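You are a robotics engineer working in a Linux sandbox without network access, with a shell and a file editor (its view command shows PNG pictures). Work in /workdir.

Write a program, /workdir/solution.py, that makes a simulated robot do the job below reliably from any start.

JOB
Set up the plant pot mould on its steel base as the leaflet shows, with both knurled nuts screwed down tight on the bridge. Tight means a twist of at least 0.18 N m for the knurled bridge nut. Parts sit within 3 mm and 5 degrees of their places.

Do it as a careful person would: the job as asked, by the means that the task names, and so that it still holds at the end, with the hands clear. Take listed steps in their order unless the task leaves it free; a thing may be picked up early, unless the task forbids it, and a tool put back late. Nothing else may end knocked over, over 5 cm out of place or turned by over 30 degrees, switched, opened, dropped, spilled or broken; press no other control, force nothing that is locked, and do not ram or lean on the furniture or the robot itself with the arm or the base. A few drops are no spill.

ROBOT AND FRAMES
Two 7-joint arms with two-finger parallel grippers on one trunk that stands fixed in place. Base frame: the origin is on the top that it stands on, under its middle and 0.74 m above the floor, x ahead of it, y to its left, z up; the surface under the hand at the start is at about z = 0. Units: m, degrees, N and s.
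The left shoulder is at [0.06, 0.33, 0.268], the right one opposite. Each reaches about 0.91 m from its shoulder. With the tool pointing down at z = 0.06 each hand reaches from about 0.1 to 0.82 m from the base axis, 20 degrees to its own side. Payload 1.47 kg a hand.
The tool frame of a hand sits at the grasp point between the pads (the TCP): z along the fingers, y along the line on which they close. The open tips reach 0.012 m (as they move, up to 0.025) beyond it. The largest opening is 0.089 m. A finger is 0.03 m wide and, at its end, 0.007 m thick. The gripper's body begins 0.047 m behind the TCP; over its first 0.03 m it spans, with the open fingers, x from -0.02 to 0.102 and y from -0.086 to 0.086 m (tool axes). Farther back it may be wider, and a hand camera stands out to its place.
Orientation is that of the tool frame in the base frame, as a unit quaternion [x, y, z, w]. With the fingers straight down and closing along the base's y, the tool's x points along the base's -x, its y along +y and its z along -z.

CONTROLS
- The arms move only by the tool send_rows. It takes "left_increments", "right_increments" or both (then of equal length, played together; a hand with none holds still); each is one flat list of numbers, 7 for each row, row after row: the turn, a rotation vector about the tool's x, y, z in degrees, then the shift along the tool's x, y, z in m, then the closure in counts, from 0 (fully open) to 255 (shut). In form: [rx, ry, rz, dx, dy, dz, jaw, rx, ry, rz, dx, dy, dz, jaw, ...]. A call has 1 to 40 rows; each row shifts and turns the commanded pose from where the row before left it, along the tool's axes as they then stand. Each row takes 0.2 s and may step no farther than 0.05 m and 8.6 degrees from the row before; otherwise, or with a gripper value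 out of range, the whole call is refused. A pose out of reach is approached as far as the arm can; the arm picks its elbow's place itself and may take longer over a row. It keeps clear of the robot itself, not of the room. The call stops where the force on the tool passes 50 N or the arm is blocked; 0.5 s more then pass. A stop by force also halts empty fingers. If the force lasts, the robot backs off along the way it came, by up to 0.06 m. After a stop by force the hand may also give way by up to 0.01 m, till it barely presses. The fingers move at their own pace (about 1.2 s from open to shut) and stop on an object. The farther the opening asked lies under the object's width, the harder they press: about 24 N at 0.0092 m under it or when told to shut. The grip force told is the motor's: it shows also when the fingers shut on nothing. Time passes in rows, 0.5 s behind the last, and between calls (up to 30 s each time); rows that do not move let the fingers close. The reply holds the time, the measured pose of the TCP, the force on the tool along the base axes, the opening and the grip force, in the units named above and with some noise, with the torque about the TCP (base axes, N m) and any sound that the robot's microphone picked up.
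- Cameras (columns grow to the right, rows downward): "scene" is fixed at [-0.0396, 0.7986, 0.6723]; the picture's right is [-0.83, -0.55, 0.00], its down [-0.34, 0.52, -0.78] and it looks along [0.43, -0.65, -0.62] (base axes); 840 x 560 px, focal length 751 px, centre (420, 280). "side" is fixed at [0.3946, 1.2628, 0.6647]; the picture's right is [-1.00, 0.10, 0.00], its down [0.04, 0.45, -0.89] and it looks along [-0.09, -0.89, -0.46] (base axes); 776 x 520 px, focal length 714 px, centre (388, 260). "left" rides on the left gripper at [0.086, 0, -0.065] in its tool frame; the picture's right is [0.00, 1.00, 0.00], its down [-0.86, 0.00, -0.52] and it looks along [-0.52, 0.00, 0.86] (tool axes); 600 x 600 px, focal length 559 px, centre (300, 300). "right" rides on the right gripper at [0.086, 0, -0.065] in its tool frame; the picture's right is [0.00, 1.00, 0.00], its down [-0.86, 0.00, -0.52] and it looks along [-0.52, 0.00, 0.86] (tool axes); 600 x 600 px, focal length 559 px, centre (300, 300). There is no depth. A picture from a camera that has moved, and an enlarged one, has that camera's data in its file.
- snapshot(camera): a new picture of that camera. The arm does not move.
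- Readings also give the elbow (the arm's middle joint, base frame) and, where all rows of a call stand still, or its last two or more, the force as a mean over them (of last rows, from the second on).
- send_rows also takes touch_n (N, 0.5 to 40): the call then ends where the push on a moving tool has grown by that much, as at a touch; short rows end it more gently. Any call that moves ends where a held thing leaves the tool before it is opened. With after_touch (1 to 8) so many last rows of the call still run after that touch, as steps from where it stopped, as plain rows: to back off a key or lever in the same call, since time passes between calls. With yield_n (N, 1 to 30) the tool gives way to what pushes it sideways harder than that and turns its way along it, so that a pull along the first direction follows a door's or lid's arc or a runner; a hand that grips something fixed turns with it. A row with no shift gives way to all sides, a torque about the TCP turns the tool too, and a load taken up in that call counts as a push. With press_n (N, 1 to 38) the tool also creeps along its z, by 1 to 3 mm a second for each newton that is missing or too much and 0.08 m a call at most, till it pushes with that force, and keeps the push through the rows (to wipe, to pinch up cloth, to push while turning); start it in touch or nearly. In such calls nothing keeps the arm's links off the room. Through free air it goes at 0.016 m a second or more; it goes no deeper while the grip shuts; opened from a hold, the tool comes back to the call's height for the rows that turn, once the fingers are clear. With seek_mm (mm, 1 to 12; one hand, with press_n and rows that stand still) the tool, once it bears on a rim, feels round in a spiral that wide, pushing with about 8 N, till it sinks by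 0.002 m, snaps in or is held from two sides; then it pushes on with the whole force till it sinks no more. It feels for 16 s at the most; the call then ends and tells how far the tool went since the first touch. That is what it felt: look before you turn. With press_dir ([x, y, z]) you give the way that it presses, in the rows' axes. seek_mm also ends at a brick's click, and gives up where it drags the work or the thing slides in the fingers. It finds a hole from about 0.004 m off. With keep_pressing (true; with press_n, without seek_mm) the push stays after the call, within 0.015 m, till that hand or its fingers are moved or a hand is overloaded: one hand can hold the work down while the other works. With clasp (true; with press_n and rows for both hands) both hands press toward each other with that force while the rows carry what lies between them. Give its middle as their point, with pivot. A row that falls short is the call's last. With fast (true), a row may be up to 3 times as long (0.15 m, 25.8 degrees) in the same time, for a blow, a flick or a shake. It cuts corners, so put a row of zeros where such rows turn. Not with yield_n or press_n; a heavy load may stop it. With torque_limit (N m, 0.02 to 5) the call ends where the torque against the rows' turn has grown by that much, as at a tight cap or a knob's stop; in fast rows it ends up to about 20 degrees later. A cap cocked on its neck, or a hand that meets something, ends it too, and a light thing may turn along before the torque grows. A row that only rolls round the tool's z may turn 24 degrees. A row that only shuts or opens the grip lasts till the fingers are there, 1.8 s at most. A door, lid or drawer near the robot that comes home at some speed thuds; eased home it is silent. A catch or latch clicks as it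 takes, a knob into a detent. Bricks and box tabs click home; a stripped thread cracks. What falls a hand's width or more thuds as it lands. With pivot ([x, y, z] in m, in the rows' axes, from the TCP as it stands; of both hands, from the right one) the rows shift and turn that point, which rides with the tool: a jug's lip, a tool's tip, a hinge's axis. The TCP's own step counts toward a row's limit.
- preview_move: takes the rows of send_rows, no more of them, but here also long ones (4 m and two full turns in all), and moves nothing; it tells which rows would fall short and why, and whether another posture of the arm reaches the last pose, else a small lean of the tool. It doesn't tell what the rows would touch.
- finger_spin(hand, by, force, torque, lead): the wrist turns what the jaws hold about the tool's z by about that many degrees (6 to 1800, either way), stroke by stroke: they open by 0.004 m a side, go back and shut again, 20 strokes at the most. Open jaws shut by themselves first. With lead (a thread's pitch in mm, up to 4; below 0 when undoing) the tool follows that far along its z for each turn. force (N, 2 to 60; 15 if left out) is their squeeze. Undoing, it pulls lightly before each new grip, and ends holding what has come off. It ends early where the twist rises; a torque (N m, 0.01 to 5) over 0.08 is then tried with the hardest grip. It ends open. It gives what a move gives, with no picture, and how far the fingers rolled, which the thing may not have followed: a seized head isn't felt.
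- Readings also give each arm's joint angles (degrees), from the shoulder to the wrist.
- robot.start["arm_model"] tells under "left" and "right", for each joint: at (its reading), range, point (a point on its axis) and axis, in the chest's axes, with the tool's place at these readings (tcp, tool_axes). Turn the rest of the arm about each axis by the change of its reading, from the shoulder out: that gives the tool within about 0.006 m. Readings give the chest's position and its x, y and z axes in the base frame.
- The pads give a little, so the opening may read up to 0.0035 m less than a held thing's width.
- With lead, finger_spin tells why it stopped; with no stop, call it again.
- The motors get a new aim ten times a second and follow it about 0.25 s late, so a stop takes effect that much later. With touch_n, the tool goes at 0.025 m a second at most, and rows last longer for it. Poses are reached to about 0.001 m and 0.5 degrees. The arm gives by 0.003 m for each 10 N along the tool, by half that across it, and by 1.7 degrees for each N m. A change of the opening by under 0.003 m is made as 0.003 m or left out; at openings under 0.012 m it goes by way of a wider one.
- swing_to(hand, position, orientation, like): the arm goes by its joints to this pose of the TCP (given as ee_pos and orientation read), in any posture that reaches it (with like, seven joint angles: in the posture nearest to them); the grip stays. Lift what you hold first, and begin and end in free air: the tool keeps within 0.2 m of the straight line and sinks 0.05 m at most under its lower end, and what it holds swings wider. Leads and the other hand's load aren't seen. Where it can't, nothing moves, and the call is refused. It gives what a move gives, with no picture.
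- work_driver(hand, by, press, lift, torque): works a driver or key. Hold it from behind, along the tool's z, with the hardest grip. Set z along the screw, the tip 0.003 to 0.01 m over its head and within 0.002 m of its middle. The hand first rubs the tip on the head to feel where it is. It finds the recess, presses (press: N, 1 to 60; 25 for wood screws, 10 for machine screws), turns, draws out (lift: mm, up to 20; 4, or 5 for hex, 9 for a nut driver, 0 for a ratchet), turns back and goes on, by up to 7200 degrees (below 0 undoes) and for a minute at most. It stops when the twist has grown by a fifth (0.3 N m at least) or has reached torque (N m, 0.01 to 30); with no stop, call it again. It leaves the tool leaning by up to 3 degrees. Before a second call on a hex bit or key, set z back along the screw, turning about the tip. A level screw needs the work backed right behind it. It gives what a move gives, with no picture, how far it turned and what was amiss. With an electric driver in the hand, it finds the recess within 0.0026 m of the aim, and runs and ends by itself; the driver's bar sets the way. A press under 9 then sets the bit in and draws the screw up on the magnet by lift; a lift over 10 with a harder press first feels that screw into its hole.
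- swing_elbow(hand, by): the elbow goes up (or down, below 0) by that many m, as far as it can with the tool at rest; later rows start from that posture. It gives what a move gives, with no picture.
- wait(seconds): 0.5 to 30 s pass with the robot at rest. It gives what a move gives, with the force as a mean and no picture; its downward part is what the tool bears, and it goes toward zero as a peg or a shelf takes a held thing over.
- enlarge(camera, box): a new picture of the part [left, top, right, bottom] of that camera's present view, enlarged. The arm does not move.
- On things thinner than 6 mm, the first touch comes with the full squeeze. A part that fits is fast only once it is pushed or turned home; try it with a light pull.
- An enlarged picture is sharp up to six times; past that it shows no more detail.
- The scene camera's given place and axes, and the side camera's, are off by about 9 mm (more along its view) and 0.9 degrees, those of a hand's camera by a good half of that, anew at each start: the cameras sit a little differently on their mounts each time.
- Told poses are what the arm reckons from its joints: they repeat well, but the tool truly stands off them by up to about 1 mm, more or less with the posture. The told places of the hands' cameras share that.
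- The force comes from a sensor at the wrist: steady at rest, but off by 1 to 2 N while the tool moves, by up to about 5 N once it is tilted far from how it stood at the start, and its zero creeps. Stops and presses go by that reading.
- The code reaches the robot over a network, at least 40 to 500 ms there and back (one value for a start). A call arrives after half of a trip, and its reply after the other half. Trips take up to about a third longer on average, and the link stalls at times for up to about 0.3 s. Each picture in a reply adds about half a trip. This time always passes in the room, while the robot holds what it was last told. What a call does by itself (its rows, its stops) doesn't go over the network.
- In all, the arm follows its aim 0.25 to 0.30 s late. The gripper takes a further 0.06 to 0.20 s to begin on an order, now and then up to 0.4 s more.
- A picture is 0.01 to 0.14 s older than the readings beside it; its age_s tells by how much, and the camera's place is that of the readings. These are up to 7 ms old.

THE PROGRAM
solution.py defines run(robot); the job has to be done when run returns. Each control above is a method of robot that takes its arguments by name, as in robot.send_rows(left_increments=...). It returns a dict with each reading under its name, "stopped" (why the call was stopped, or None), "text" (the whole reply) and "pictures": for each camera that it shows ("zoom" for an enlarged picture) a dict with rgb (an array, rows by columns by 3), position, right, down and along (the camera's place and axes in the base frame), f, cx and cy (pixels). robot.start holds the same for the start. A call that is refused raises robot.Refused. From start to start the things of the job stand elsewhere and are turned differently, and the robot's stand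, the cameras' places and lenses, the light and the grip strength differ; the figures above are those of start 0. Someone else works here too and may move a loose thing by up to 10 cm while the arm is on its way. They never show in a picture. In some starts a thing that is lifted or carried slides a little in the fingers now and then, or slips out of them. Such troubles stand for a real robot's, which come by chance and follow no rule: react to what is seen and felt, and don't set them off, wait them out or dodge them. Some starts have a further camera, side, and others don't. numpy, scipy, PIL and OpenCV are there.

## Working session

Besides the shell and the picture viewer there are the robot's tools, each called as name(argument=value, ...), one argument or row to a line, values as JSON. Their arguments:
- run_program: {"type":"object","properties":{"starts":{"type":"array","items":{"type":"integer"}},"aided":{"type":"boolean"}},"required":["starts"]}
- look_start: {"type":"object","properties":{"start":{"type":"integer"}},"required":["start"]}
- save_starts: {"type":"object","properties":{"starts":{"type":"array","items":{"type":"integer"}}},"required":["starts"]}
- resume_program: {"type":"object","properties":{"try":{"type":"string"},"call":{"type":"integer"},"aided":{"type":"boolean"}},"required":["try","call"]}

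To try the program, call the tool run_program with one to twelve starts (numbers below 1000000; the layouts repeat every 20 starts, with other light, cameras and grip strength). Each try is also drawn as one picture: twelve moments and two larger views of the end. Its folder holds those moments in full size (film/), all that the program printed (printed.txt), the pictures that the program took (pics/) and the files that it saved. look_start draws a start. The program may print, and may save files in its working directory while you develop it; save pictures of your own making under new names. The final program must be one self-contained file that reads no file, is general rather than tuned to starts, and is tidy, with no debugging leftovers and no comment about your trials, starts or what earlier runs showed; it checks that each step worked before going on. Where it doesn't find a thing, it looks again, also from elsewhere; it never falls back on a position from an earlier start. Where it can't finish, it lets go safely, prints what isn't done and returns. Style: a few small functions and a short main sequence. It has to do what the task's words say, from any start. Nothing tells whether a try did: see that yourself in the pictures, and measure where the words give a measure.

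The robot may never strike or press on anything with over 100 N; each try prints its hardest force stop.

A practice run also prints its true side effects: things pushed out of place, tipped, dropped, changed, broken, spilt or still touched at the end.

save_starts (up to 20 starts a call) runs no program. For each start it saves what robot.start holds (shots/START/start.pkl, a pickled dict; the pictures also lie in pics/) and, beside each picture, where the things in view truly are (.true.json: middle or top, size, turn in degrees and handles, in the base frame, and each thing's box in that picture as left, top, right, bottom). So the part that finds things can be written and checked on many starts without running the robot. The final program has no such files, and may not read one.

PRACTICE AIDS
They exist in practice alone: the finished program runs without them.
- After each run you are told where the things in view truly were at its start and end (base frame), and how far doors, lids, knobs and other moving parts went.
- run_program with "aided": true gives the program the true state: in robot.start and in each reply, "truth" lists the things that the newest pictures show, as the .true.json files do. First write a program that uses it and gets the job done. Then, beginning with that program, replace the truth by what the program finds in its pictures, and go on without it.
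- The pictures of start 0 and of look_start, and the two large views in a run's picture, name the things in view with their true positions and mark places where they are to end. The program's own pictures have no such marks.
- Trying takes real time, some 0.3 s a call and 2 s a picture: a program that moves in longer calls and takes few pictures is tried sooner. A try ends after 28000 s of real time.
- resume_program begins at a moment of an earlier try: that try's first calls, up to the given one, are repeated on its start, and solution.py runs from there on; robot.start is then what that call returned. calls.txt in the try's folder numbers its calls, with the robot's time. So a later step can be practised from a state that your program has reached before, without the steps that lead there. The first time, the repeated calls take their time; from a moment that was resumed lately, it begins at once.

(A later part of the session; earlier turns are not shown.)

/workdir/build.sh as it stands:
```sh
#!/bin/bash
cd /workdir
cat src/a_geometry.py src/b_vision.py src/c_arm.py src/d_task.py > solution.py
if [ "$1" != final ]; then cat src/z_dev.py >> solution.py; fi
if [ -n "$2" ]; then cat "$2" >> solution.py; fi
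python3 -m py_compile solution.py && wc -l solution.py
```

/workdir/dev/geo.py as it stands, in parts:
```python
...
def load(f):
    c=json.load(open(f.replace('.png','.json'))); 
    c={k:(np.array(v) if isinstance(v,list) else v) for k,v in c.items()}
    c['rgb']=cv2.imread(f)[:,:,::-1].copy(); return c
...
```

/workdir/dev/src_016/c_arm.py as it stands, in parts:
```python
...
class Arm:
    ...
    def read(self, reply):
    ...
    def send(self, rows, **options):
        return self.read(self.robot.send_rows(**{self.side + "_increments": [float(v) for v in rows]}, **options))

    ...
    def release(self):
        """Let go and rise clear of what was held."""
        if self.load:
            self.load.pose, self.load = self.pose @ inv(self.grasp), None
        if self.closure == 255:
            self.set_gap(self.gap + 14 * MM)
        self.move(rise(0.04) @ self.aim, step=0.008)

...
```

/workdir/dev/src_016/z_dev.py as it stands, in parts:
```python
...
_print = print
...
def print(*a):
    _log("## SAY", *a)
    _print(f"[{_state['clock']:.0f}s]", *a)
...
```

resume_program(
  try="016_start18",
  call=221,
)

```text
start 18: the program ran to its end; ended at 480 s after 3 calls; force stops 0; side effects: pm bridge is still touched; picture: runs/017_start18/film.png
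truly, at the start (base frame, m): steel mould base middle [0.179, 0.242, 0.061], turned 91.0 degrees; silicone mould half middle [0.279, 0.306, 0.037], turned -70.0 degrees; silicone mould half middle [0.279, -0.074, 0.037], turned 75.0 degrees; clamping collar middle [0.449, 0.367, 0.017], turned -64.0 degrees; pot core middle [0.329, -0.185, 0.05], turned -142.0 degrees; core bridge middle [0.429, 0.116, 0.025], turned -90.0 degrees; knurled bridge nut middle [0.378, -0.027, 0.016], turned 126.0 degrees; knurled bridge nut middle [0.333, 0.026, 0.016], turned 178.0 degrees; pot mould work board middle [0.339, 0.116, 0.01], turned -90.0 degrees; pot mould leaflet middle [0.637, 0.08, 0.133], turned -90.0 degrees
truly, at the end (base frame, m): steel mould base middle [0.236, 0.148, 0.062], turned 91.0 degrees; silicone mould half middle [0.255, 0.148, 0.047], turned -89.0 degrees; silicone mould half middle [0.218, 0.148, 0.045], turned 91.0 degrees; clamping collar middle [0.236, 0.148, 0.06], turned -89.0 degrees; pot core middle [0.235, 0.148, 0.071], turned -110.0 degrees; core bridge middle [0.234, 0.149, 0.102], turned -89.0 degrees; knurled bridge nut middle [0.417, -0.07, 0.016], turned 127.0 degrees; knurled bridge nut middle [0.372, -0.018, 0.016], turned 179.0 degrees; pot mould work board middle [0.377, 0.071, 0.01], turned -89.0 degrees; pot mould leaflet middle [0.643, 0.079, 0.133], turned -89.0 degrees
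start 473.9 [232.3 149.7 140.5] [0.2, -1.6, 0.0] 0.024 stopped in row 8 (right hand): the force on the tool changed by as much as was asked; the commanded pose now lies on the row's line, as far along as the tool got ["right joints allow a turn about the tool's z of: [200.0, -160.0]", "stopped in row 8 (right hand): the force on the tool changed by as much as was asked; the commanded pose now lies on the row's line, as far along as the tool got"]
seek 477.3 [232.6 149.4 124.3] [0.0, -1.6, 2.7] 0.024 stopped in row 2 (right hand): it sank and bears again, or is held from two sides; the commanded pose is now the measured one ["right joints allow a turn about the tool's z of: [200.0, -190.0]", 'the right tool went since the first touch: [0.0002, -0.0006, -0.0166]', 'stopped in row 2 (right hand): it sank and bears again, or is held from two sides; the commanded pose is now the measured one']
wait 478.5 [232.7 149.4 124.3] [0.2, -0.4, 0.7] 0.024 None []
lower 479.8 [232.7 149.4 124.3] [0.4, -0.6, 0.1] 0.024 stopped in row 3 (right hand): the force on the tool changed by as much as was asked; the commanded pose now lies on the row's line, as far along as the tool got ["right joints allow a turn about the tool's z of: [200.0, -190.0]", "stopped in row 3 (right hand): the force on the tool changed by as much as was asked; the commanded pose now lies on the row's line, as far along as the tool got"]
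```

resume_program(
  try="016_start4",
  call=189,
)

```text
start 4: the program ran to its end; ended at 433 s after 3 calls; force stops 0; side effects: pm collar is still touched; picture: runs/018_start4/film.png
truly, at the start (base frame, m): steel mould base middle [0.189, 0.138, 0.063], turned -80.0 degrees; silicone mould half middle [0.279, 0.306, 0.037], turned -70.0 degrees; silicone mould half middle [0.279, -0.074, 0.037], turned 75.0 degrees; clamping collar middle [0.46, 0.41, 0.017], turned 161.0 degrees; pot core middle [0.431, -0.19, 0.05], turned 102.0 degrees; core bridge middle [0.429, 0.116, 0.025], turned -90.0 degrees; knurled bridge nut middle [0.472, -0.101, 0.016], turned 38.0 degrees; knurled bridge nut middle [0.314, -0.242, 0.016], turned -136.0 degrees; pot mould work board middle [0.339, 0.116, 0.01], turned -90.0 degrees; pot mould leaflet middle [0.624, 0.116, 0.133], turned -90.0 degrees
truly, at the end (base frame, m): steel mould base middle [0.22, 0.122, 0.063], turned -87.0 degrees; silicone mould half middle [0.239, 0.122, 0.047], turned -87.0 degrees; silicone mould half middle [0.203, 0.121, 0.047], turned 93.0 degrees; clamping collar middle [0.221, 0.122, 0.061], turned 93.0 degrees; pot core middle [0.432, -0.19, 0.05], turned 102.0 degrees; core bridge middle [0.429, 0.116, 0.025], turned -90.0 degrees; knurled bridge nut middle [0.473, -0.101, 0.016], turned 38.0 degrees; knurled bridge nut middle [0.315, -0.242, 0.016], turned -136.0 degrees; pot mould work board middle [0.339, 0.116, 0.01], turned -90.0 degrees; pot mould leaflet middle [0.624, 0.116, 0.133], turned -90.0 degrees
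start 425.5 [221.5 122.2  89.3] [-0.5, 0.1, 0.5] 0.0819 stopped in row 7 (left hand): the force on the tool changed by as much as was asked; the commanded pose now lies on the row's line, as far along as the tool got ["left joints allow a turn about the tool's z of: [190.0, -250.0]", "stopped in row 7 (left hand): the force on the tool changed by as much as was asked; the commanded pose now lies on the row's line, as far along as the tool got"]
seek 430.1 [220.9 121.8  69.7] [0.0, 0.3, 0.8] 0.0819 stopped in row 2 (left hand): it sank and bears again, or is held from two sides; the commanded pose is now the measured one ["left joints allow a turn about the tool's z of: [190.0, -220.0]", 'the left tool went since the first touch: [-0.0004, 0.0, -0.0191]', 'stopped in row 2 (left hand): it sank and bears again, or is held from two sides; the commanded pose is now the measured one']
wait 431.4 [221.  121.7  69.7] [0.3, 0.0, 0.0] 0.0819 None []
lower 432.7 [221.  121.6  69.7] [0.3, -0.1, 0.0] 0.0819 stopped in row 3 (left hand): the force on the tool changed by as much as was asked; the commanded pose now lies on the row's line, as far along as the tool got ["left joints allow a turn about the tool's z of: [190.0, -220.0]", "stopped in row 3 (left hand): the force on the tool changed by as much as was asked; the commanded pose now lies on the row's line, as far along as the tool got"]
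```

```bash
cd /workdir && ls runs/016_start18 | grep -v "^v[0-9]" ; grep -n "find\|SAY\|## " runs/016_start18/log.txt | cut -c1-150 | head -60
```

```text
calls.txt
film
film.png
fits.pkl
log.txt
pics
printed.txt
solution.py
16:[8s 8r] #  find half [253.5 297.1   9.2] yaw -70.2 tilt [ 0.11 -0.08]
29:[14s 13r] #  find half [266.8 295.1   9.3] yaw -70.1 tilt [ 0.12 -0.1 ]
38:[20s 17r] #  find half [255.1 298.4   9.5] yaw -70.0 tilt [-0.07 -0.33]
47:[26s 22r] #  find half [263.9 307.3   9.3] yaw -70.0 tilt [ 0.03 -0.01]
65:[29s 25r] #  find half [263.4 306.   13.6] yaw -70.2 tilt [0.28 0.19]
80:[35s 32r] #  find half [255.3 298.5  10. ] yaw -70.0 tilt [-0.04 -0.3 ]
92:[41s 38r] #  find half [266.9 295.3   9.8] yaw -70.0 tilt [ 0.18 -0.2 ]
95:[41s 38r] ## mount left [-2.74 -5.81 -1.4   0.11 -0.02 -0.01]
119:[51s 48r] #  find half [296.2 -88.    8.8] yaw 73.9 tilt [0.23 0.19]
129:[58s 57r] #  find half [301.3 -71.8   8.9] yaw 75.1 tilt [ 0.13 -0.15]
141:[64s 63r] #  find half [299.3 -87.1   8.8] yaw 75.6 tilt [-0.27  0.13]
153:[70s 70r] #  find half [287.  -77.6   9. ] yaw 75.0 tilt [-0.09  0.11]
162:[73s 76r] #  find half [287.9 -76.4   3.5] yaw 75.2 tilt [-0.14  0.44]
171:[79s 83r] #  find half [297.6 -87.2   3.5] yaw 75.2 tilt [-0.27 -0.12]
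180:[84s 92r] #  find half [302.2 -73.4   3.6] yaw 75.1 tilt [ 0.27 -0.05]
183:[84s 92r] ## mount right [-5.66 -1.99 -7.72 -0.24 -0.32 -0.19]
218:[108s 157r] #  find base [177.8 243.2   8.9] yaw 91.3 tilt [-0.05  0.16]
243:[108s 164r] #  find half [262.  300.8   9. ] yaw -70.2 tilt [0.07 0.06]
262:[108s 170r] #  find half [295.3 -79.    9.1] yaw 75.1 tilt [0.02 0.12]
272:[108s 171r] #  find collar [448.5 367.7   8.9] yaw 116.1 tilt [ 0.09 -0.03]
285:[108s 172r] #  find core [ 327.6 -185.3    9. ] yaw 0.0 tilt [-0.07  0.08]
304:[108s 179r] #  find bridge [428.7 116.8  19.1] yaw 90.0 tilt [ 0.01 -0.02]
323:[108s 180r] #  find nut [331.6  26.    9. ] yaw -0.0 tilt [-0.01  0.01]
333:[108s 181r] #  find nut [376.9 -26.9   9. ] yaw -0.0 tilt [-0.02  0.04]
387:[197s 329r] #  find base [234.7 147.8   8.9] yaw 91.0 tilt [ 0.14 -0.87]
418:[197s 332r] #  find half [295.8 255.3   8.5] yaw -69.8 tilt [0.03 0.26]
437:[197s 335r] #  find half [ 335.4 -124.1    9.1] yaw 75.7 tilt [-0.06  0.11]
447:[197s 336r] #  find collar [481.7 325.5   9.1] yaw 117.2 tilt [-0.2  -0.24]
466:[197s 337r] #  find core [ 369.4 -229.9    9. ] yaw 0.0 tilt [-0.09  0.18]
482:[197s 343r] #  find bridge [464.4  74.4  19.1] yaw 91.0 tilt [ 0.01 -0.08]
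492:[197s 344r] #  find nut [370.8 -17.4   9. ] yaw -0.0 tilt [-0.03  0.03]
499:[197s 344r] #  find nut [416.5 -70.    9. ] yaw 0.0 tilt [-0.03  0.02]
515:[241s 409r] ## take half left
549:[264s 472r] ## in half True (0, 0) [ 0.   0.3 -1.2  0.2 -0.1  0.2]
577:[292s 519r] ## take half right
612:[318s 599r] ## in half True (0, 0) [ 0.2 -0.6 -0.8  0.  -0.1 -0.1]
640:[348s 645r] ## take collar left
665:[370s 698r] ## in collar True (0, 0) [-0.4  0.3 -1.  -0.1  0.2  0.2]
693:[397s 739r] ## take core right
728:[425s 810r] ## in core True (0, 0) [ 0.8  0.2 -1.3  0.1 -0.2  0.1]
756:[453s 859r] ## take bridge right
782:[474s 912r] ## in bridge False (0, 0) [ 0.7  0.5 15.7  0.1 -0.4 -0.2]
805:[487s 947r] ## in bridge False (0, 0) [ 0.5  0.7 15.1 -0.  -0.3 -0.1]
828:[499s 982r] ## in bridge False (1.5, 0) [ 1.8  0.9 17.   0.1 -0.1 -0.1]
851:[513s 1024r] ## in bridge True (-1.5, 0) [ 0.3  0.4 -0.5  0.  -0.2 -0.1]
879:[542s 1070r] ## take nut right
906:[563s 1126r] ## in nut True (0, 0) [ 0.7 -0.4  4.6 -0.2 -0.2  0.2]
951:[729s 1367r] ## take nut right
979:[754s 1394r] ## in nut True (0, 0) [ 0.5 -0.1  5.4 -0.1 -0.  -0.1]
1012:[919s 1534r] ## SAY The mould is set up.
```

View /workdir/runs/016_start18/film.png

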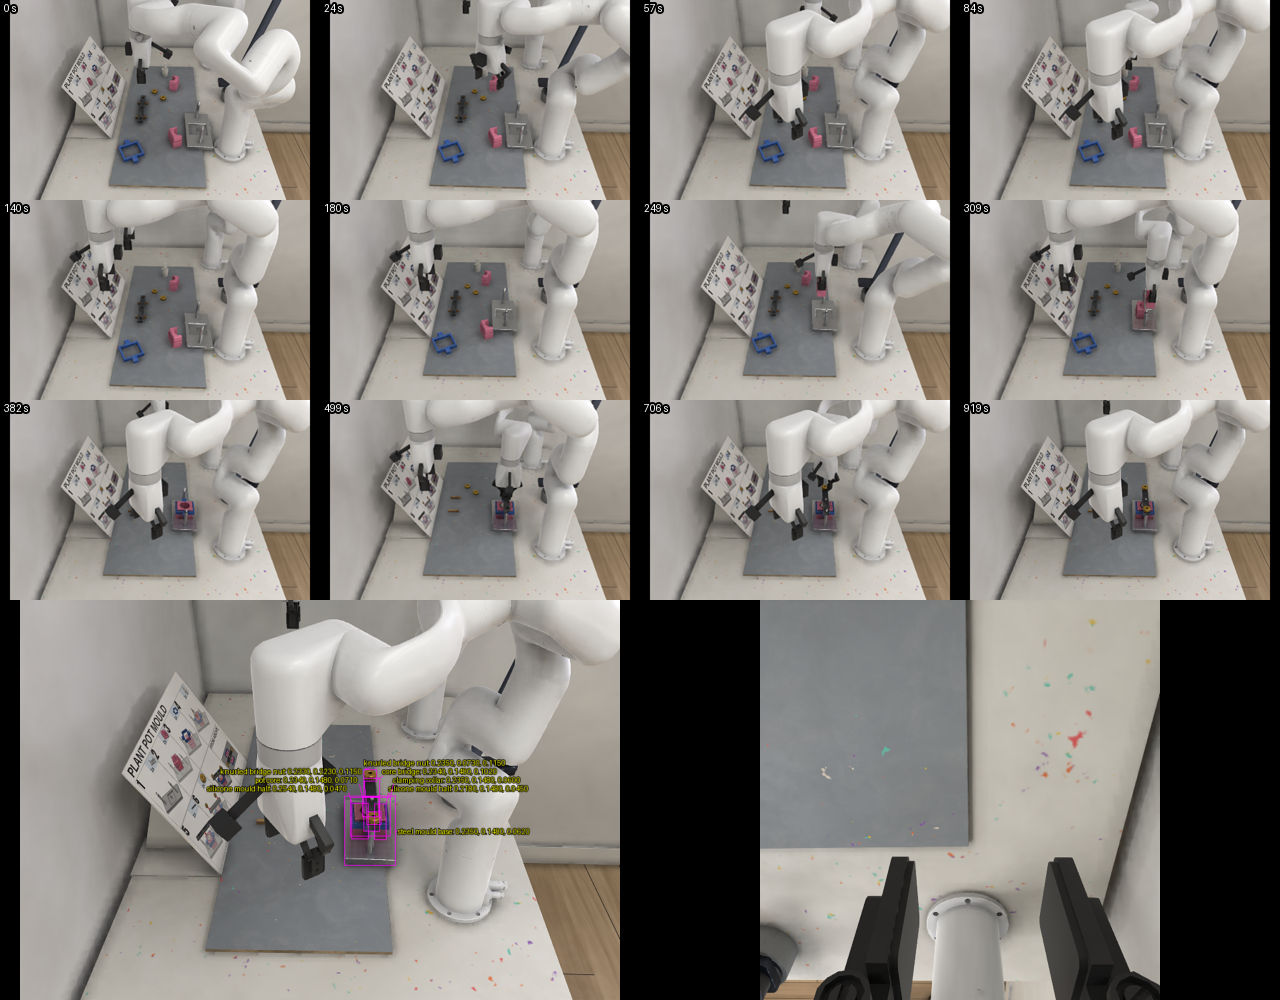

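```bash
cd /workdir && sed -n 333,366p runs/016_start18/log.txt | grep -v "      fit" | cut -c1-300; echo; for s in 9 4; do grep -v "      fit" runs/016_start$s/log.txt | grep -n "gap 9\.\|gap 10\.\|gap 8\.[0-9] " -B2 -A2 | cut -c1-220 | head -12; echo; done; ls runs
```

```text
[108s 181r] #  find nut [376.9 -26.9   9. ] yaw -0.0 tilt [-0.02  0.04]
[140s 216r]   left at [509.7 331.1 329.8] yaw 180.0 tilt [-0.   -0.11] F [ 0.6 -0.1  0.3] gap 88.7 J [-1, -6, 1, 107, 0, 79, 0] 
[146s 223r]   right at [178.6 243.2 270.5] yaw 46.2 tilt [-0.04  0.11] F [ 0.1 -0.5  0.2] gap 88.7 J [75, 22, 4, 81, -2, 77, -147] 
[148s 226r]   right at [178.  243.1 270.3] yaw 46.2 tilt [-0.04  0.11] F [ 0.1 -0.4  0. ] gap 24.0 J [75, 22, 4, 81, -2, 77, -147] 
[149s 228r]   right at [178.  243.1 270.3] yaw 46.2 tilt [-0.04  0.11] F [ 0.1 -0.4  0.1] gap 24.0 J [75, 22, 4, 81, -2, 77, -147] 
[149s 229r] view 19 right tool [178.  243.1 270.3] yaw 46.2 tilt [-0.04  0.11] gap 24.0
[149s 229r]    settle v19 base q 0.50 [180.2 242.2   9.1] yaw 91.3 tilt [-0.02 -0.33] by [-1.  -2.4  0.2 -0.5 -0.   0. ]
[155s 236r]   right at [180.1 242.6 150.9] yaw 46.2 tilt [-0.04  0.11] F [ 0.  -0.4  0.3] gap 24.0 J [76, 26, 3, 95, -1, 59, -147] 
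[156s 237r]   right at [180.2 242.5 150.8] yaw 46.2 tilt [-0.04  0.11] F [ 0.  -0.5  0.1] gap 24.0 J [76, 26, 3, 95, -1, 59, -147] 
[156s 239r] view 20 right tool [180.2 242.5 150.8] yaw 46.2 tilt [-0.04  0.11] gap 24.0
[156s 239r]    settle v20 base q 0.46 [180.3 241.8   9. ] yaw 91.4 tilt [ 0.   -0.34] by [-0.4 -0.1 -0.1 -0.  -0.   0.1]
[162s 247r]   right at [180.7 242.2  44.8] yaw 46.2 tilt [-0.26  0.02] F [ 0.1 -0.6  0.1] gap 24.0 J [75, 35, 4, 100, -3, 46, -146] 
[164s 250r]   right at [180.5 242.5  45.2] yaw 46.2 tilt [-0.11 -0.04] F [-0.6  0.2  0.3] gap 10.0 J [75, 35, 4, 100, -3, 46, -146] 
[169s 268r]   right at [236.2 147.9  47.6] yaw 47.5 tilt [1.36 0.6 ] F [-14.2  17.   -1.1] gap 10.0 J [66, 22, 4, 120, -1, 36, -158] 
[171s 273r]   right at [236.1 147.9  47.6] yaw 47.5 tilt [1.36 0.6 ] F [ 0.2 -0.5  0.2] gap 23.5 J [66, 22, 4, 120, -1, 36, -158] 
[173s 277r]   right at [248.  137.7  85.5] yaw 46.5 tilt [-0.05  0.11] F [-0.1 -0.4  0. ] gap 23.5 J [64, 18, 4, 120, -2, 43, -157] 
[176s 281r]   right at [248.3 137.  269.2] yaw 46.5 tilt [-0.11 -0.05] F [ 0.4 -0.5 -0.1] gap 23.5 J [62, 5, 6, 104, -1, 71, -158] 
[180s 287r]   right at [ 429.7 -330.3  330.3] yaw -179.9 tilt [ 0.23 -0.23] F [ 0.  -0.6  0.2] gap 23.5 J [0, -21, 0, 121, 0, 80, 0] 
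[182s 290r]   left at [470.1 419.8 329.9] yaw 180.0 tilt [0. 0.] F [ 0.5 -0.4  0.2] gap 88.7 J [-11, -12, -1, 113, 0, 79, -12] 
[183s 291r]   left at [470.1 419.8 329.8] yaw 180.0 tilt [0. 0.] F [ 0.3 -0.3  0. ] gap 88.7 J [-11, -12, -1, 113, 0, 79, -12] 
[183s 293r] view 21 left tool [470.1 419.8 329.8] yaw 180.0 tilt [0. 0.] gap 88.7
[185s 296r]   left at [470.4 179.4 329.6] yaw 179.9 tilt [0. 0.] F [ 0.9  0.  -0.2] gap 88.7 J [19, -8, 1, 109, 0, 79, 20] 
[186s 297r]   left at [470.1 180.2 329.6] yaw 180.0 tilt [0. 0.] F [ 0.8 -0.1 -0.1] gap 88.7 J [19, -8, 1, 109, 0, 79, 20] 
[186s 298r] view 22 left tool [470.1 180.2 329.6] yaw 180.0 tilt [0. 0.] gap 88.7
[189s 302r]   left at [362.5 542.5 330. ] yaw -144.8 tilt [0.07 0.14] F [0.6 0.  0.3] gap 88.7 J [-34, -21, -1, 121, 0, 80, 0] 
[190s 305r]   right at [ 470.4 -148.7  330.4] yaw 180.0 tilt [0. 0.] F [ 0.  -0.2  0.1] gap 23.5 J [24, -6, 0, 107, 0, 79, 24] 
[192s 308r]   right at [ 470.3 -149.7  330.3] yaw 179.9 tilt [ 0.11 -0.  ] F [ 0.  -0.4  0. ] gap 88.7 J [24, -6, 0, 107, 0, 79, 24] 
[194s 310r]   right at [ 470.3 -149.7  330.3] yaw 179.9 tilt [ 0.11 -0.  ] F [ 0.1 -0.5  0. ] gap 88.7 J [24, -6, 0, 107, 0, 79, 24] 
[194s 310r] view 23 right tool [ 470.3 -149.7  330.3] yaw 179.9 tilt [ 0.11 -0.  ] gap 88.7
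[195s 314r]   right at [469.4  60.5 329.6] yaw 179.9 tilt [-0.11  0.11] F [-0.3 -0.7 -0.2] gap 88.7 J [43, 18, 1, 77, 0, 85, 44] 

176-[164s 241r]    settle v21 base q 0.71 [180.4 165.2   8.7] yaw 3.9 tilt [-0.09 -1.15] by [-0.1  0.3  0.2  0.1 -0.   0. ]
177-[170s 247r]   right at [180.  165.3  45. ] yaw -131.2 tilt [0.21 0.09] F [-0.5  0.1  0.1] gap 23.8 J [76, 23, 1, 120, 0, 37, 28] 
178:[171s 250r]   right at [180.3 165.   45.1] yaw -131.2 tilt [0.21 0.09] F [ 0.8 -1.6  0. ] gap 10.1 J [76, 23, 0, 120, 0, 37, 28] 
179:[175s 261r]   right at [223.7 120.9  46.4] yaw -130.7 tilt [0.67 0.18] F [-4.1  6.2 -0.2] gap 10.1 J [70, 18, 0, 127, 1, 34, 20] 
180-[176s 264r]   right at [223.6 121.   46.4] yaw -130.7 tilt [0.57 0.13] F [-0.2 -0.1 -0.2] gap 23.8 J [70, 18, 0, 127, 1, 34, 20] 
181-[178s 267r]   right at [228.3 116.7  85.4] yaw -131.2 tilt [0.16 0.2 ] F [-0.5  0.  -0.1] gap 23.8 J [69, 13, 0, 126, 0, 41, 20] 

155-[149s 233r]    settle v20 base q 0.65 [188.3 137.9   9.5] yaw 99.5 tilt [-0.27  0.  ] by [-0.2  0.  -0.2 -0.   0.1 -0. ]
156-[155s 241r]   right at [188.4 138.5  45.4] yaw -125.6 tilt [-0.1  0.2] F [ 0.4 -0.1 -0.3] gap 24.3 J [75, 20, -1, 125, 1, 36, 20] 
157:[156s 245r]   right at [188.8 137.8  46.1] yaw -125.7 tilt [-0.1  0.2] F [ 1.1 -1.1 -0.4] gap 9.9 J [75, 20, -1, 125, 1, 36, 20] 
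158:[159s 254r]   right at [220.1 121.6  47.2] yaw -124.6 tilt [0.56 0.42] F [-10.3   5.7   0.1] gap 9.9 J [71, 18, -1, 127, 2, 35, 14] 
159-[161s 258r]   right at [220.  121.6  47.2] yaw -124.6 tilt [0.5  0.52] F [ 0.  -0.1 -0.3] gap 23.7 J [71, 18, -1, 127, 2, 35, 14] 
160-[163s 261r]   right at [228.2 117.2  86.2] yaw -125.5 tilt [0.15 0.21] F [ 0.2 -0.1 -0.1] gap 23.7 J [70, 13, -1, 126, 1, 41, 14] 

002_start0
003_start0
004_start0
005_start18
006_start18
007_start0
007_start1
007_start10
007_start11
007_start2
007_start3
007_start4
007_start5
007_start6
007_start7
007_start8
007_start9
008_start0
009_start0
010_start0
010_start3
011_start19
011_start3
012_start19
012_start3
013_start19
014_start19
015_start16
015_start18
015_start4
015_start9
016_start16
016_start18
016_start4
016_start9
017_start18
018_start4
```

```bash
cd /workdir && ls shots | tr '\n' ' '; python3 - <<'EOF'
import json,glob,numpy as np
for s in range(20):
    things={}
    for f in glob.glob(f'shots/{s}/pics/*.true.json'):
        d=json.load(open(f))
        if s==0 and not things: print(str(d)[:900])
        L=d if isinstance(d,list) else d.get('things',d)
        for t in L:
            things.setdefault(t['name'],t)
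    b=things['steel mould base']; w=things['pot mould work board']
    p=np.array(b.get('middle') or b.get('top')); q=w.get('middle') or w.get('top')
    print(s,p,b['turn'] if 'turn' in b else b, 'board',q,'rL %.3f rR %.3f'%(np.hypot(p[0]-.06,p[1]-.33),np.hypot(p[0]-.06,p[1]+.33)))
EOF
```

```text
0 1 10 11 12 13 14 15 16 17 18 19 2 3 4 5 6 7 8 9 {'time_s': 0.0, 'things': [{'name': 'steel mould base', 'centre': [0.275, 0.098, 0.063], 'size': [0.2, 0.104, 0.108], 'yaw': 58.0, 'tilt': 0, 'foot_top_z': [0.009, 0.117], 'box': [348, 218, 446, 315]}, {'name': 'silicone mould half', 'centre': [0.279, 0.306, 0.037], 'size': [0.064, 0.036, 0.056], 'yaw': -70.0, 'tilt': 0, 'foot_top_z': [0.009, 0.065], 'box': [392, 310, 430, 363]}, {'name': 'silicone mould half', 'centre': [0.279, -0.074, 0.037], 'size': [0.064, 0.036, 0.056], 'yaw': 75.0, 'tilt': 0, 'foot_top_z': [0.009, 0.065], 'box': [377, 216, 400, 253]}, {'name': 'clamping collar', 'centre': [0.428, 0.457, 0.017], 'size': [0.116, 0.082, 0.016], 'yaw': -61.0, 'tilt': 0, 'foot_top_z': [0.009, 0.025], 'box': [278, 385, 356, 442]}, {'name': 'pot core', 'centre': [0.311, -0.212, 0.05], 'size': [0.036, 0.036, 0.082], 'yaw': 171.0, 'tilt': 0, 'foot_top_z': [0.009, 0.091], 'box': [360, 185, 3Traceback (most recent call last):
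  File "<stdin>", line 12, in <module>
IndexError: too many indices for array: array is 0-dimensional, but 1 were indexed
```

```bash
cd /workdir && python3 - <<'EOF'
import json,glob,numpy as np
for s in range(20):
    things={}
    for f in glob.glob(f'shots/{s}/pics/*.true.json'):
        d=json.load(open(f))
        for t in d['things']:
            things.setdefault(t['name'],t)
    b=things['steel mould base']; w=things['pot mould work board']
    p=np.array(b['centre']); q=w['centre']
    a=np.radians(b['yaw']); ext=abs(np.cos(a))*.1+abs(np.sin(a))*.052
    studs=[p[:2]+k*.075*np.array([np.cos(a),np.sin(a)]) for k in (1,-1)]
    print(s,p,b['yaw'],'tilt',b['tilt'], 'board',q[:2],w['yaw'],'rL %.3f rR %.3f'%(np.hypot(p[0]-.06,p[1]-.33),np.hypot(p[0]-.06,p[1]+.33)),'centre in by %.0f overhang %.0f'%((p[0]-(q[0]-.17))*1000,(q[0]-.17-(p[0]-ext))*1000), 'studs', [(round(s[0],3),round(np.hypot(s[0]-.06,s[1]-.33),2),round(np.hypot(s[0]-.06,s[1]+.33),2)) for s in np.array(studs).tolist()])
EOF
```

```text
0 [0.275 0.098 0.063] 58.0 tilt 0 board [0.339, 0.116] -90.0 rL 0.316 rR 0.479 centre in by 106 overhang -9 studs [(0.315, np.float64(0.31), np.float64(0.55)), (0.235, np.float64(0.34), np.float64(0.4))]
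1 [0.222 0.116 0.063] -123.0 tilt 0 board [0.339, 0.116] -90.0 rL 0.268 rR 0.475 centre in by 53 overhang 45 studs [(0.181, np.float64(0.3), np.float64(0.4)), (0.263, np.float64(0.25), np.float64(0.55))]
2 [0.205 0.112 0.061] 3.0 tilt 1 board [0.339, 0.166] -90.0 rL 0.262 rR 0.465 centre in by 36 overhang 67 studs [(0.28, np.float64(0.31), np.float64(0.5)), (0.13, np.float64(0.23), np.float64(0.44))]
3 [0.255 0.102 0.063] 25.0 tilt 0 board [0.339, 0.116] -90.0 rL 0.300 rR 0.474 centre in by 86 overhang 27 studs [(0.323, np.float64(0.33), np.float64(0.53)), (0.187, np.float64(0.29), np.float64(0.42))]
4 [0.189 0.138 0.063] -80.0 tilt 0 board [0.339, 0.116] -90.0 rL 0.231 rR 0.485 centre in by 20 overhang 49 studs [(0.202, np.float64(0.3), np.float64(0.42)), (0.176, np.float64(0.17), np.float64(0.55))]
5 [0.217 0.148 0.063] 80.0 tilt 0 board [0.339, 0.116] -90.0 rL 0.240 rR 0.503 centre in by 48 overhang 21 studs [(0.23, np.float64(0.2), np.float64(0.58)), (0.204, np.float64(0.29), np.float64(0.43))]
6 [0.211 0.139 0.063] -137.0 tilt 0 board [0.339, 0.116] -90.0 rL 0.243 rR 0.493 centre in by 42 overhang 67 studs [(0.156, np.float64(0.26), np.float64(0.43)), (0.266, np.float64(0.25), np.float64(0.56))]
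7 [0.269 0.017 0.063] -69.0 tilt 0 board [0.339, 0.016] -90.0 rL 0.376 rR 0.405 centre in by 100 overhang -16 studs [(0.296, np.float64(0.45), np.float64(0.36)), (0.242, np.float64(0.3), np.float64(0.46))]
8 [0.198 0.185 0.061] 5.0 tilt 1 board [0.339, 0.116] -90.0 rL 0.200 rR 0.533 centre in by 29 overhang 75 studs [(0.273, np.float64(0.25), np.float64(0.56)), (0.123, np.float64(0.16), np.float64(0.51))]
9 [0.18  0.165 0.061] 4.0 tilt 1 board [0.339, 0.116] -90.0 rL 0.204 rR 0.509 centre in by 11 overhang 92 studs [(0.255, np.float64(0.25), np.float64(0.54)), (0.105, np.float64(0.18), np.float64(0.49))]
10 [0.247 0.052 0.063] 4.0 tilt 0 board [0.339, 0.116] -90.0 rL 0.335 rR 0.425 centre in by 78 overhang 25 studs [(0.322, np.float64(0.38), np.float64(0.47)), (0.172, np.float64(0.3), np.float64(0.39))]
11 [0.218 0.166 0.063] 36.0 tilt 0 board [0.341, 0.141] -90.0 rL 0.228 rR 0.521 centre in by 47 overhang 64 studs [(0.279, np.float64(0.25), np.float64(0.58)), (0.157, np.float64(0.23), np.float64(0.46))]
12 [0.249 0.145 0.063] 76.0 tilt 0 board [0.339, 0.116] -90.0 rL 0.264 rR 0.511 centre in by 80 overhang -5 studs [(0.267, np.float64(0.24), np.float64(0.59)), (0.231, np.float64(0.31), np.float64(0.44))]
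13 [0.241 0.103 0.063] -160.0 tilt 0 board [0.339, 0.156] -90.0 rL 0.290 rR 0.469 centre in by 72 overhang 40 studs [(0.171, np.float64(0.28), np.float64(0.42)), (0.311, np.float64(0.32), np.float64(0.52))]
14 [0.199 0.165 0.061] -19.0 tilt 1 board [0.339, 0.116] -90.0 rL 0.216 rR 0.514 centre in by 30 overhang 81 studs [(0.27, np.float64(0.28), np.float64(0.52)), (0.128, np.float64(0.16), np.float64(0.52))]
15 [0.201 0.065 0.063] 84.0 tilt 0 board [0.339, 0.066] -90.0 rL 0.300 rR 0.419 centre in by 32 overhang 30 studs [(0.209, np.float64(0.24), np.float64(0.49)), (0.193, np.float64(0.36), np.float64(0.35))]
16 [0.266 0.172 0.063] 166.0 tilt 0 board [0.339, 0.116] -90.0 rL 0.260 rR 0.543 centre in by 97 overhang 13 studs [(0.193, np.float64(0.19), np.float64(0.54)), (0.339, np.float64(0.33), np.float64(0.56))]
17 [0.277 0.048 0.063] -4.0 tilt 0 board [0.339, 0.116] -90.0 rL 0.356 rR 0.436 centre in by 108 overhang -5 studs [(0.352, np.float64(0.41), np.float64(0.47)), (0.202, np.float64(0.31), np.float64(0.41))]
18 [0.179 0.242 0.061] 91.0 tilt 3 board [0.339, 0.116] -90.0 rL 0.148 rR 0.584 centre in by 10 overhang 44 studs [(0.178, np.float64(0.12), np.float64(0.66)), (0.18, np.float64(0.2), np.float64(0.51))]
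19 [0.263 0.12  0.063] -171.0 tilt 0 board [0.339, 0.116] -90.0 rL 0.292 rR 0.494 centre in by 94 overhang 13 studs [(0.189, np.float64(0.26), np.float64(0.46)), (0.337, np.float64(0.34), np.float64(0.54))]
```

```bash
cd /workdir && awk '$2>160 && $2<174' runs/016_start18/calls.txt; cat > dev/exp_drag.py <<'EOF'


def run(robot):
    arm = Arm(robot, "right")
    arm.closure = 255
    def show(tag):
        r = arm.read(robot.wait(seconds=0.5))
        _print(tag, np.round(np.array(r["right_ee_pos"]) * 1000, 1), r["right_contact_force"], r["right_wrist_torque"], r["right_finger_gap"])
    show("start")
    for k in range(2):
        arm.send([0, 0, 0, 0, 0, -0.002, 255])
        show("up")
    T = arm.pose
    shift = T[:3, :3].T @ np.array([0.067, -0.105, 0]) / 25
    for k in range(5):
        r = arm.send([0, 0, 0, *shift, 255] * 5)
        _print("drag", np.round(np.array(r["right_ee_pos"]) * 1000, 1), r["right_contact_force"], r["right_wrist_torque"], r["right_finger_gap"])
    show("end")
    arm.aim = arm.pose
    arm.release()
EOF
./build.sh dev dev/exp_drag.py
```

```text
69 162.1 s send_rows
70 163.6 s send_rows
71 169.4 s send_rows
72 171.1 s send_rows
73 173.1 s send_rows
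1142 solution.py
```

resume_program(
  try="016_start18",
  call=70,
)

```text
start 18: the program crashed; ended at 164 s after 0 calls; force stops 0; side effects: pm base is still touched; picture: runs/019_start18/film.png
truly, at the start (base frame, m): steel mould base middle [0.179, 0.242, 0.061], turned 91.0 degrees; silicone mould half middle [0.279, 0.306, 0.037], turned -70.0 degrees; silicone mould half middle [0.279, -0.074, 0.037], turned 75.0 degrees; clamping collar middle [0.449, 0.367, 0.017], turned -64.0 degrees; pot core middle [0.329, -0.185, 0.05], turned -142.0 degrees; core bridge middle [0.429, 0.116, 0.025], turned -90.0 degrees; knurled bridge nut middle [0.378, -0.027, 0.016], turned 126.0 degrees; knurled bridge nut middle [0.333, 0.026, 0.016], turned 178.0 degrees; pot mould work board middle [0.339, 0.116, 0.01], turned -90.0 degrees; pot mould leaflet middle [0.637, 0.08, 0.133], turned -90.0 degrees
truly, at the end (base frame, m): steel mould base middle [0.179, 0.242, 0.061], turned 91.0 degrees; silicone mould half middle [0.279, 0.306, 0.037], turned -70.0 degrees; silicone mould half middle [0.279, -0.074, 0.037], turned 75.0 degrees; clamping collar middle [0.449, 0.367, 0.017], turned -64.0 degrees; pot core middle [0.329, -0.185, 0.05], turned -142.0 degrees; core bridge middle [0.429, 0.116, 0.025], turned -90.0 degrees; knurled bridge nut middle [0.378, -0.027, 0.016], turned 126.0 degrees; knurled bridge nut middle [0.333, 0.026, 0.016], turned 178.0 degrees; pot mould work board middle [0.339, 0.116, 0.01], turned -90.0 degrees; pot mould leaflet middle [0.637, 0.08, 0.133], turned -90.0 degrees
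Traceback (most recent call last):
  File "solution.py", line 1126, in run
    arm = Arm(robot, "right")
  File "solution.py", line 510, in __init__
    picture = robot.start["pictures"][side]
              ~~~~~~~~~~~~~~~~~~~~~~~^^^^^^
KeyError: 'right'
```

```bash
cd /workdir && python3 - <<'EOF'
s=open('dev/exp_drag.py').read()
s=s.replace('''    arm = Arm(robot, "right")
''','''    arm = Arm.__new__(Arm); arm.robot, arm.side, arm.load = robot, "right", None
''')
open('dev/exp_drag.py','w').write(s)
EOF
./build.sh dev dev/exp_drag.py
```

```text
1142 solution.py
```

resume_program(
  try="016_start18",
  call=70,
)

```text
start 18: the program ran to its end; ended at 183 s after 13 calls; force stops 0; side effects: none; picture: runs/020_start18/film.png
truly, at the start (base frame, m): steel mould base middle [0.179, 0.242, 0.061], turned 91.0 degrees; silicone mould half middle [0.279, 0.306, 0.037], turned -70.0 degrees; silicone mould half middle [0.279, -0.074, 0.037], turned 75.0 degrees; clamping collar middle [0.449, 0.367, 0.017], turned -64.0 degrees; pot core middle [0.329, -0.185, 0.05], turned -142.0 degrees; core bridge middle [0.429, 0.116, 0.025], turned -90.0 degrees; knurled bridge nut middle [0.378, -0.027, 0.016], turned 126.0 degrees; knurled bridge nut middle [0.333, 0.026, 0.016], turned 178.0 degrees; pot mould work board middle [0.339, 0.116, 0.01], turned -90.0 degrees; pot mould leaflet middle [0.637, 0.08, 0.133], turned -90.0 degrees
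truly, at the end (base frame, m): steel mould base middle [0.235, 0.147, 0.062], turned 91.0 degrees; silicone mould half middle [0.313, 0.261, 0.037], turned -69.0 degrees; silicone mould half middle [0.319, -0.119, 0.037], turned 76.0 degrees; clamping collar middle [0.481, 0.326, 0.017], turned -63.0 degrees; pot core middle [0.371, -0.229, 0.05], turned -141.0 degrees; core bridge middle [0.465, 0.075, 0.025], turned -89.0 degrees; knurled bridge nut middle [0.417, -0.069, 0.016], turned 127.0 degrees; knurled bridge nut middle [0.371, -0.017, 0.016], turned 179.0 degrees; pot mould work board middle [0.376, 0.072, 0.01], turned -89.0 degrees; pot mould leaflet middle [0.643, 0.079, 0.133], turned -89.0 degrees
start [180.5 242.6  45.2] [-0.6, 0.5, 0.3] [0.08, 0.02, 0.0] 0.01
up [180.5 242.5  45.2] [-0.3, 2.2, -3.4] [0.16, -0.03, 0.0] 0.01
up [180.5 242.5  45.2] [0.2, 4.5, -6.9] [0.18, -0.03, 0.0] 0.01
drag [188.7 223.6  45.8] [-5.0, 7.0, -6.0] [0.21, 0.05, 0.01] 0.01
drag [199.9 205.1  46.7] [-6.3, 10.7, -5.2] [0.34, 0.15, 0.0] 0.01
drag [208.  185.9  48. ] [-12.2, 11.5, -4.1] [0.37, 0.27, 0.01] 0.01
drag [220.3 168.6  48.6] [-13.5, 18.5, -6.6] [0.42, 0.24, -0.03] 0.01
drag [235.8 146.5  49.1] [-11.8, 15.3, -4.7] [0.42, 0.26, 0.01] 0.01
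end [235.8 146.4  49.1] [-11.9, 15.1, -4.5] [0.41, 0.26, -0.01] 0.01
```

View /workdir/runs/020_start18/film.png

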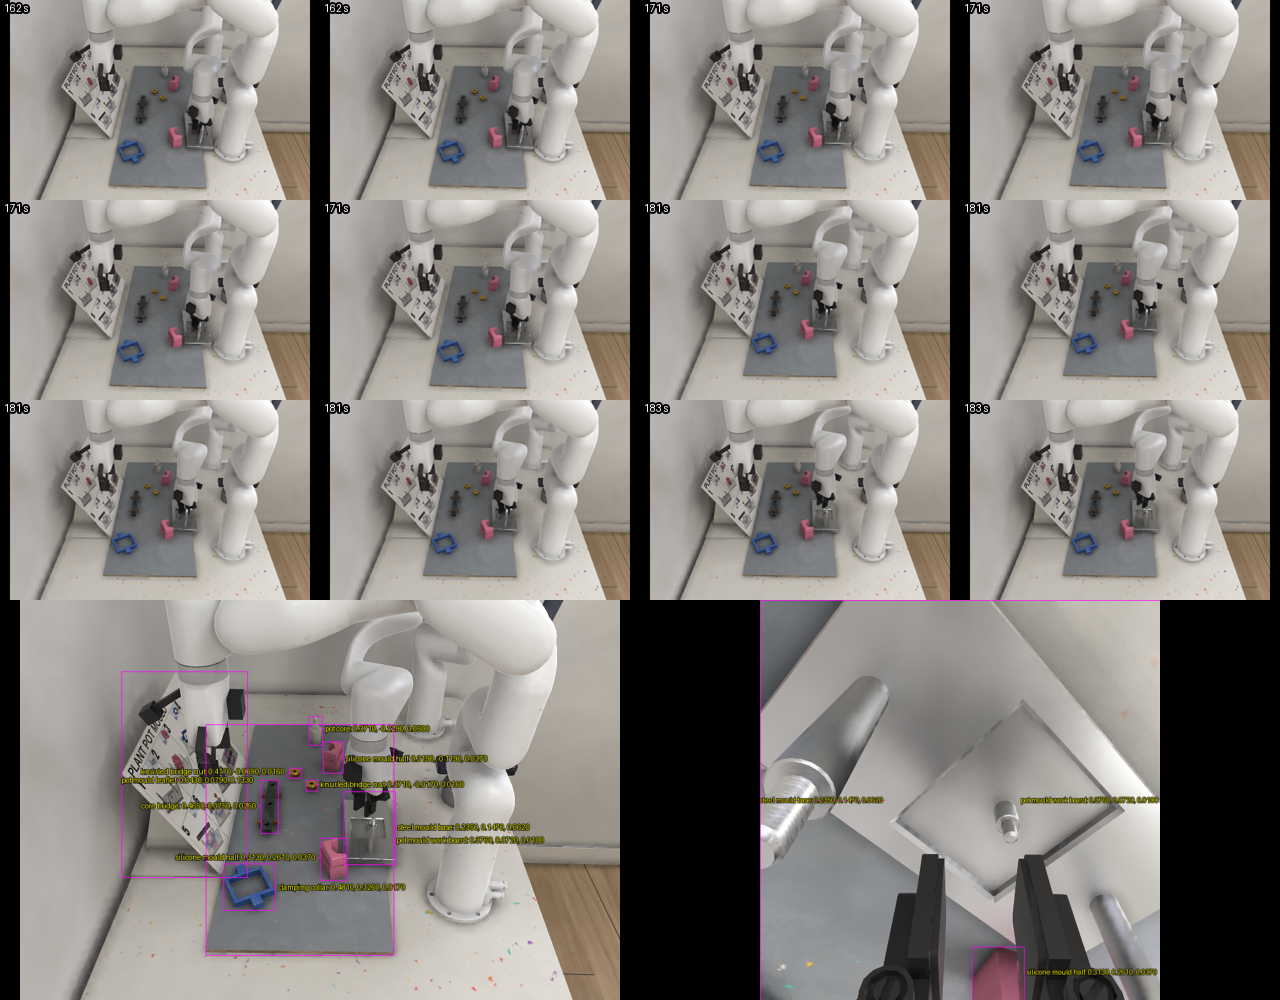

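```bash
cd /workdir && ls runs/020_start18/film; for r in 016_start9 016_start4 015_start9 015_start4 015_start18; do echo $r; grep "find base\|find bridge\|find core" runs/$r/log.txt | head -6 | cut -c1-100; done
```

```text
00_162s.png
01_162s.png
02_171s.png
03_171s.png
04_171s.png
05_171s.png
06_181s.png
07_181s.png
08_181s.png
09_181s.png
10_183s.png
11_183s.png
016_start9
[116s 168r] #  find base [179.1 163.7   8.5] yaw 4.0 tilt [-0.05 -0.72]
[116s 179r] #  find core [ 374.9 -246.4    9. ] yaw 0.0 tilt [-0.1   0.11]
[116s 185r] #  find bridge [428.8 116.2  19. ] yaw 90.1 tilt [ 0.01 -0.06]
[205s 321r] #  find base [223.2 121.4   8.8] yaw 22.0 tilt [-0.04 -0.31]
[205s 331r] #  find core [ 375.1 -246.5    9. ] yaw 0.0 tilt [-0.09  0.07]
[205s 338r] #  find bridge [428.4 116.   19. ] yaw 90.3 tilt [ 0.01 -0.03]
016_start4
[103s 138r] #  find base [187.4 138.8   8.8] yaw 99.5 tilt [0.01 0.22]
[103s 157r] #  find core [ 430.5 -189.8    8.8] yaw 0.0 tilt [-0.09  0.13]
[103s 172r] #  find bridge [428.8 116.4  19. ] yaw 90.1 tilt [ 0.04 -0.2 ]
[187s 307r] #  find base [219.2 122.2   9.2] yaw 93.2 tilt [0.01 0.43]
[187s 316r] #  find core [ 431.3 -189.9    9.1] yaw 0.0 tilt [-0.14  0.09]
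[187s 326r] #  find bridge [429.2 115.9  19. ] yaw 90.0 tilt [ 0.05 -0.17]
015_start9
[122s 204r] #  find base [179.9 163.7   8.5] yaw 3.9 tilt [-0.04 -0.88]
[122s 211r] #  find core [ 375.3 -246.5    9. ] yaw 0.0 tilt [-0.14  0.15]
[122s 218r] #  find bridge [429.  116.5  19. ] yaw 90.1 tilt [ 0.02 -0.04]
[210s 342r] #  find base [225.  125.7   8.8] yaw 20.8 tilt [-0.1  -0.39]
[210s 349r] #  find core [ 375.8 -246.4    9.1] yaw 0.0 tilt [-0.17  0.05]
[210s 356r] #  find bridge [429.1 115.9  19. ] yaw 90.4 tilt [-0.01 -0.07]
015_start4
015_start18
[102s 178r] #  find base [178.2 242.9   9.2] yaw 91.8 tilt [-0.04 -0.01]
[102s 185r] #  find core [ 328.1 -185.2    9.1] yaw 0.0 tilt [-0.02 -0.  ]
[102s 192r] #  find bridge [428.7 116.7  19. ] yaw 90.0 tilt [-0.05  0.  ]
[151s 265r] #  find base [178.2 243.    9.1] yaw 91.8 tilt [-0.04 -0.  ]
[151s 272r] #  find core [ 328.2 -185.1    9. ] yaw 0.0 tilt [-0.12  0.15]
[151s 279r] #  find bridge [428.8 116.8  19. ] yaw 90.1 tilt [-0.01  0.  ]
```

```bash
cd /workdir && cat > dev/exp_drag.py <<'EOF'


def run(robot):
    arm = Arm.__new__(Arm); arm.robot, arm.side, arm.load = robot, "right", None
    arm.closure = 255
    def show(tag):
        r = arm.read(robot.wait(seconds=0.5))
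        p = robot.snapshot(camera="scene")["pictures"]["scene"]
        im = p["rgb"].astype(float)
        v, u = np.nonzero((im[..., 2] - im[..., 0] > 50) & (np.arange(840)[None] > 230) & (np.arange(560)[:, None] > 350))
        ray = np.array(p["along"]) + (u.mean() - p["cx"]) / p["f"] * np.array(p["right"]) + (v.mean() - p["cy"]) / p["f"] * np.array(p["down"])
        P = p["position"] + ray * (0.02 - p["position"][2]) / ray[2]
        _print(tag, np.round(np.array(r["right_ee_pos"]) * 1000, 1), r["right_contact_force"], r["right_wrist_torque"], "collar", (P[:2] * 1000).round(1))
    show("start")
    T = arm.pose
    for way, n in WAY:
        shift = T[:3, :3].T @ np.array(way) / 3
        for k in range(n):
            arm.send([0, 0, 0, *shift, 255] * 3)
            show("drag")
    arm.aim = arm.pose
    arm.release()
WAY = [((0.0067, -0.0105, 0), 10)]
EOF
./build.sh dev dev/exp_drag.py
```

```text
1145 solution.py
```

resume_program(
  try="016_start18",
  call=70,
)

```text
start 18: the program ran to its end; ended at 197 s after 34 calls; force stops 0; side effects: none; picture: runs/021_start18/film.png
truly, at the start (base frame, m): steel mould base middle [0.179, 0.242, 0.061], turned 91.0 degrees; silicone mould half middle [0.279, 0.306, 0.037], turned -70.0 degrees; silicone mould half middle [0.279, -0.074, 0.037], turned 75.0 degrees; clamping collar middle [0.449, 0.367, 0.017], turned -64.0 degrees; pot core middle [0.329, -0.185, 0.05], turned -142.0 degrees; core bridge middle [0.429, 0.116, 0.025], turned -90.0 degrees; knurled bridge nut middle [0.378, -0.027, 0.016], turned 126.0 degrees; knurled bridge nut middle [0.333, 0.026, 0.016], turned 178.0 degrees; pot mould work board middle [0.339, 0.116, 0.01], turned -90.0 degrees; pot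 mould leaflet middle [0.637, 0.08, 0.133], turned -90.0 degrees
truly, at the end (base frame, m): steel mould base middle [0.235, 0.148, 0.062], turned 91.0 degrees; silicone mould half middle [0.313, 0.262, 0.037], turned -69.0 degrees; silicone mould half middle [0.319, -0.118, 0.037], turned 76.0 degrees; clamping collar middle [0.481, 0.327, 0.017], turned -63.0 degrees; pot core middle [0.37, -0.228, 0.05], turned -141.0 degrees; core bridge middle [0.464, 0.076, 0.025], turned -89.0 degrees; knurled bridge nut middle [0.416, -0.068, 0.016], turned 127.0 degrees; knurled bridge nut middle [0.371, -0.016, 0.016], turned 179.0 degrees; pot mould work board middle [0.376, 0.073, 0.01], turned -89.0 degrees; pot mould leaflet middle [0.643, 0.079, 0.133], turned -89.0 degrees
start [180.5 242.6  45.2] [-0.6, 0.5, 0.3] [0.08, 0.02, 0.0] collar [436.  383.9]
drag [182.5 236.4  45.4] [-3.5, 11.0, 0.1] [0.23, 0.04, -0.02] collar [435.7 383.9]
drag [187.9 226.9  45.8] [-5.0, 10.8, 0.2] [0.28, 0.06, 0.0] collar [435.5 383.9]
drag [195.  215.7  45.9] [-5.9, 8.3, 0.2] [0.26, 0.08, -0.01] collar [435.9 383.8]
drag [199.  207.5  46.1] [-7.4, 12.4, 0.0] [0.32, 0.12, -0.03] collar [435.8 383.8]
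drag [201.  199.9  46.5] [-13.0, 18.2, 0.0] [0.45, 0.2, -0.02] collar [436.6 383. ]
drag [207.5 188.6  46.9] [-12.9, 14.1, 0.1] [0.39, 0.21, 0.0] collar [441.8 375.7]
drag [214.9 178.9  47.3] [-12.8, 15.6, -2.3] [0.34, 0.19, 0.01] collar [448.8 367.8]
drag [220.2 170.2  47.6] [-13.7, 19.2, -3.7] [0.44, 0.24, -0.06] collar [453.3 361.8]
drag [226.6 160.8  47.5] [-15.2, 20.3, -2.2] [0.48, 0.32, -0.01] collar [458.9 355.2]
drag [235.5 147.8  47.8] [-13.3, 14.4, 0.0] [0.43, 0.22, 0.0] collar [467.3 344. ]
```

```bash
cd /workdir && sed -i 's/^WAY = .*/WAY = [((0, -0.0125, 0), 8), ((0.0125, 0, 0), 5)]/' dev/exp_drag.py && ./build.sh dev dev/exp_drag.py
```

```text
1145 solution.py
```

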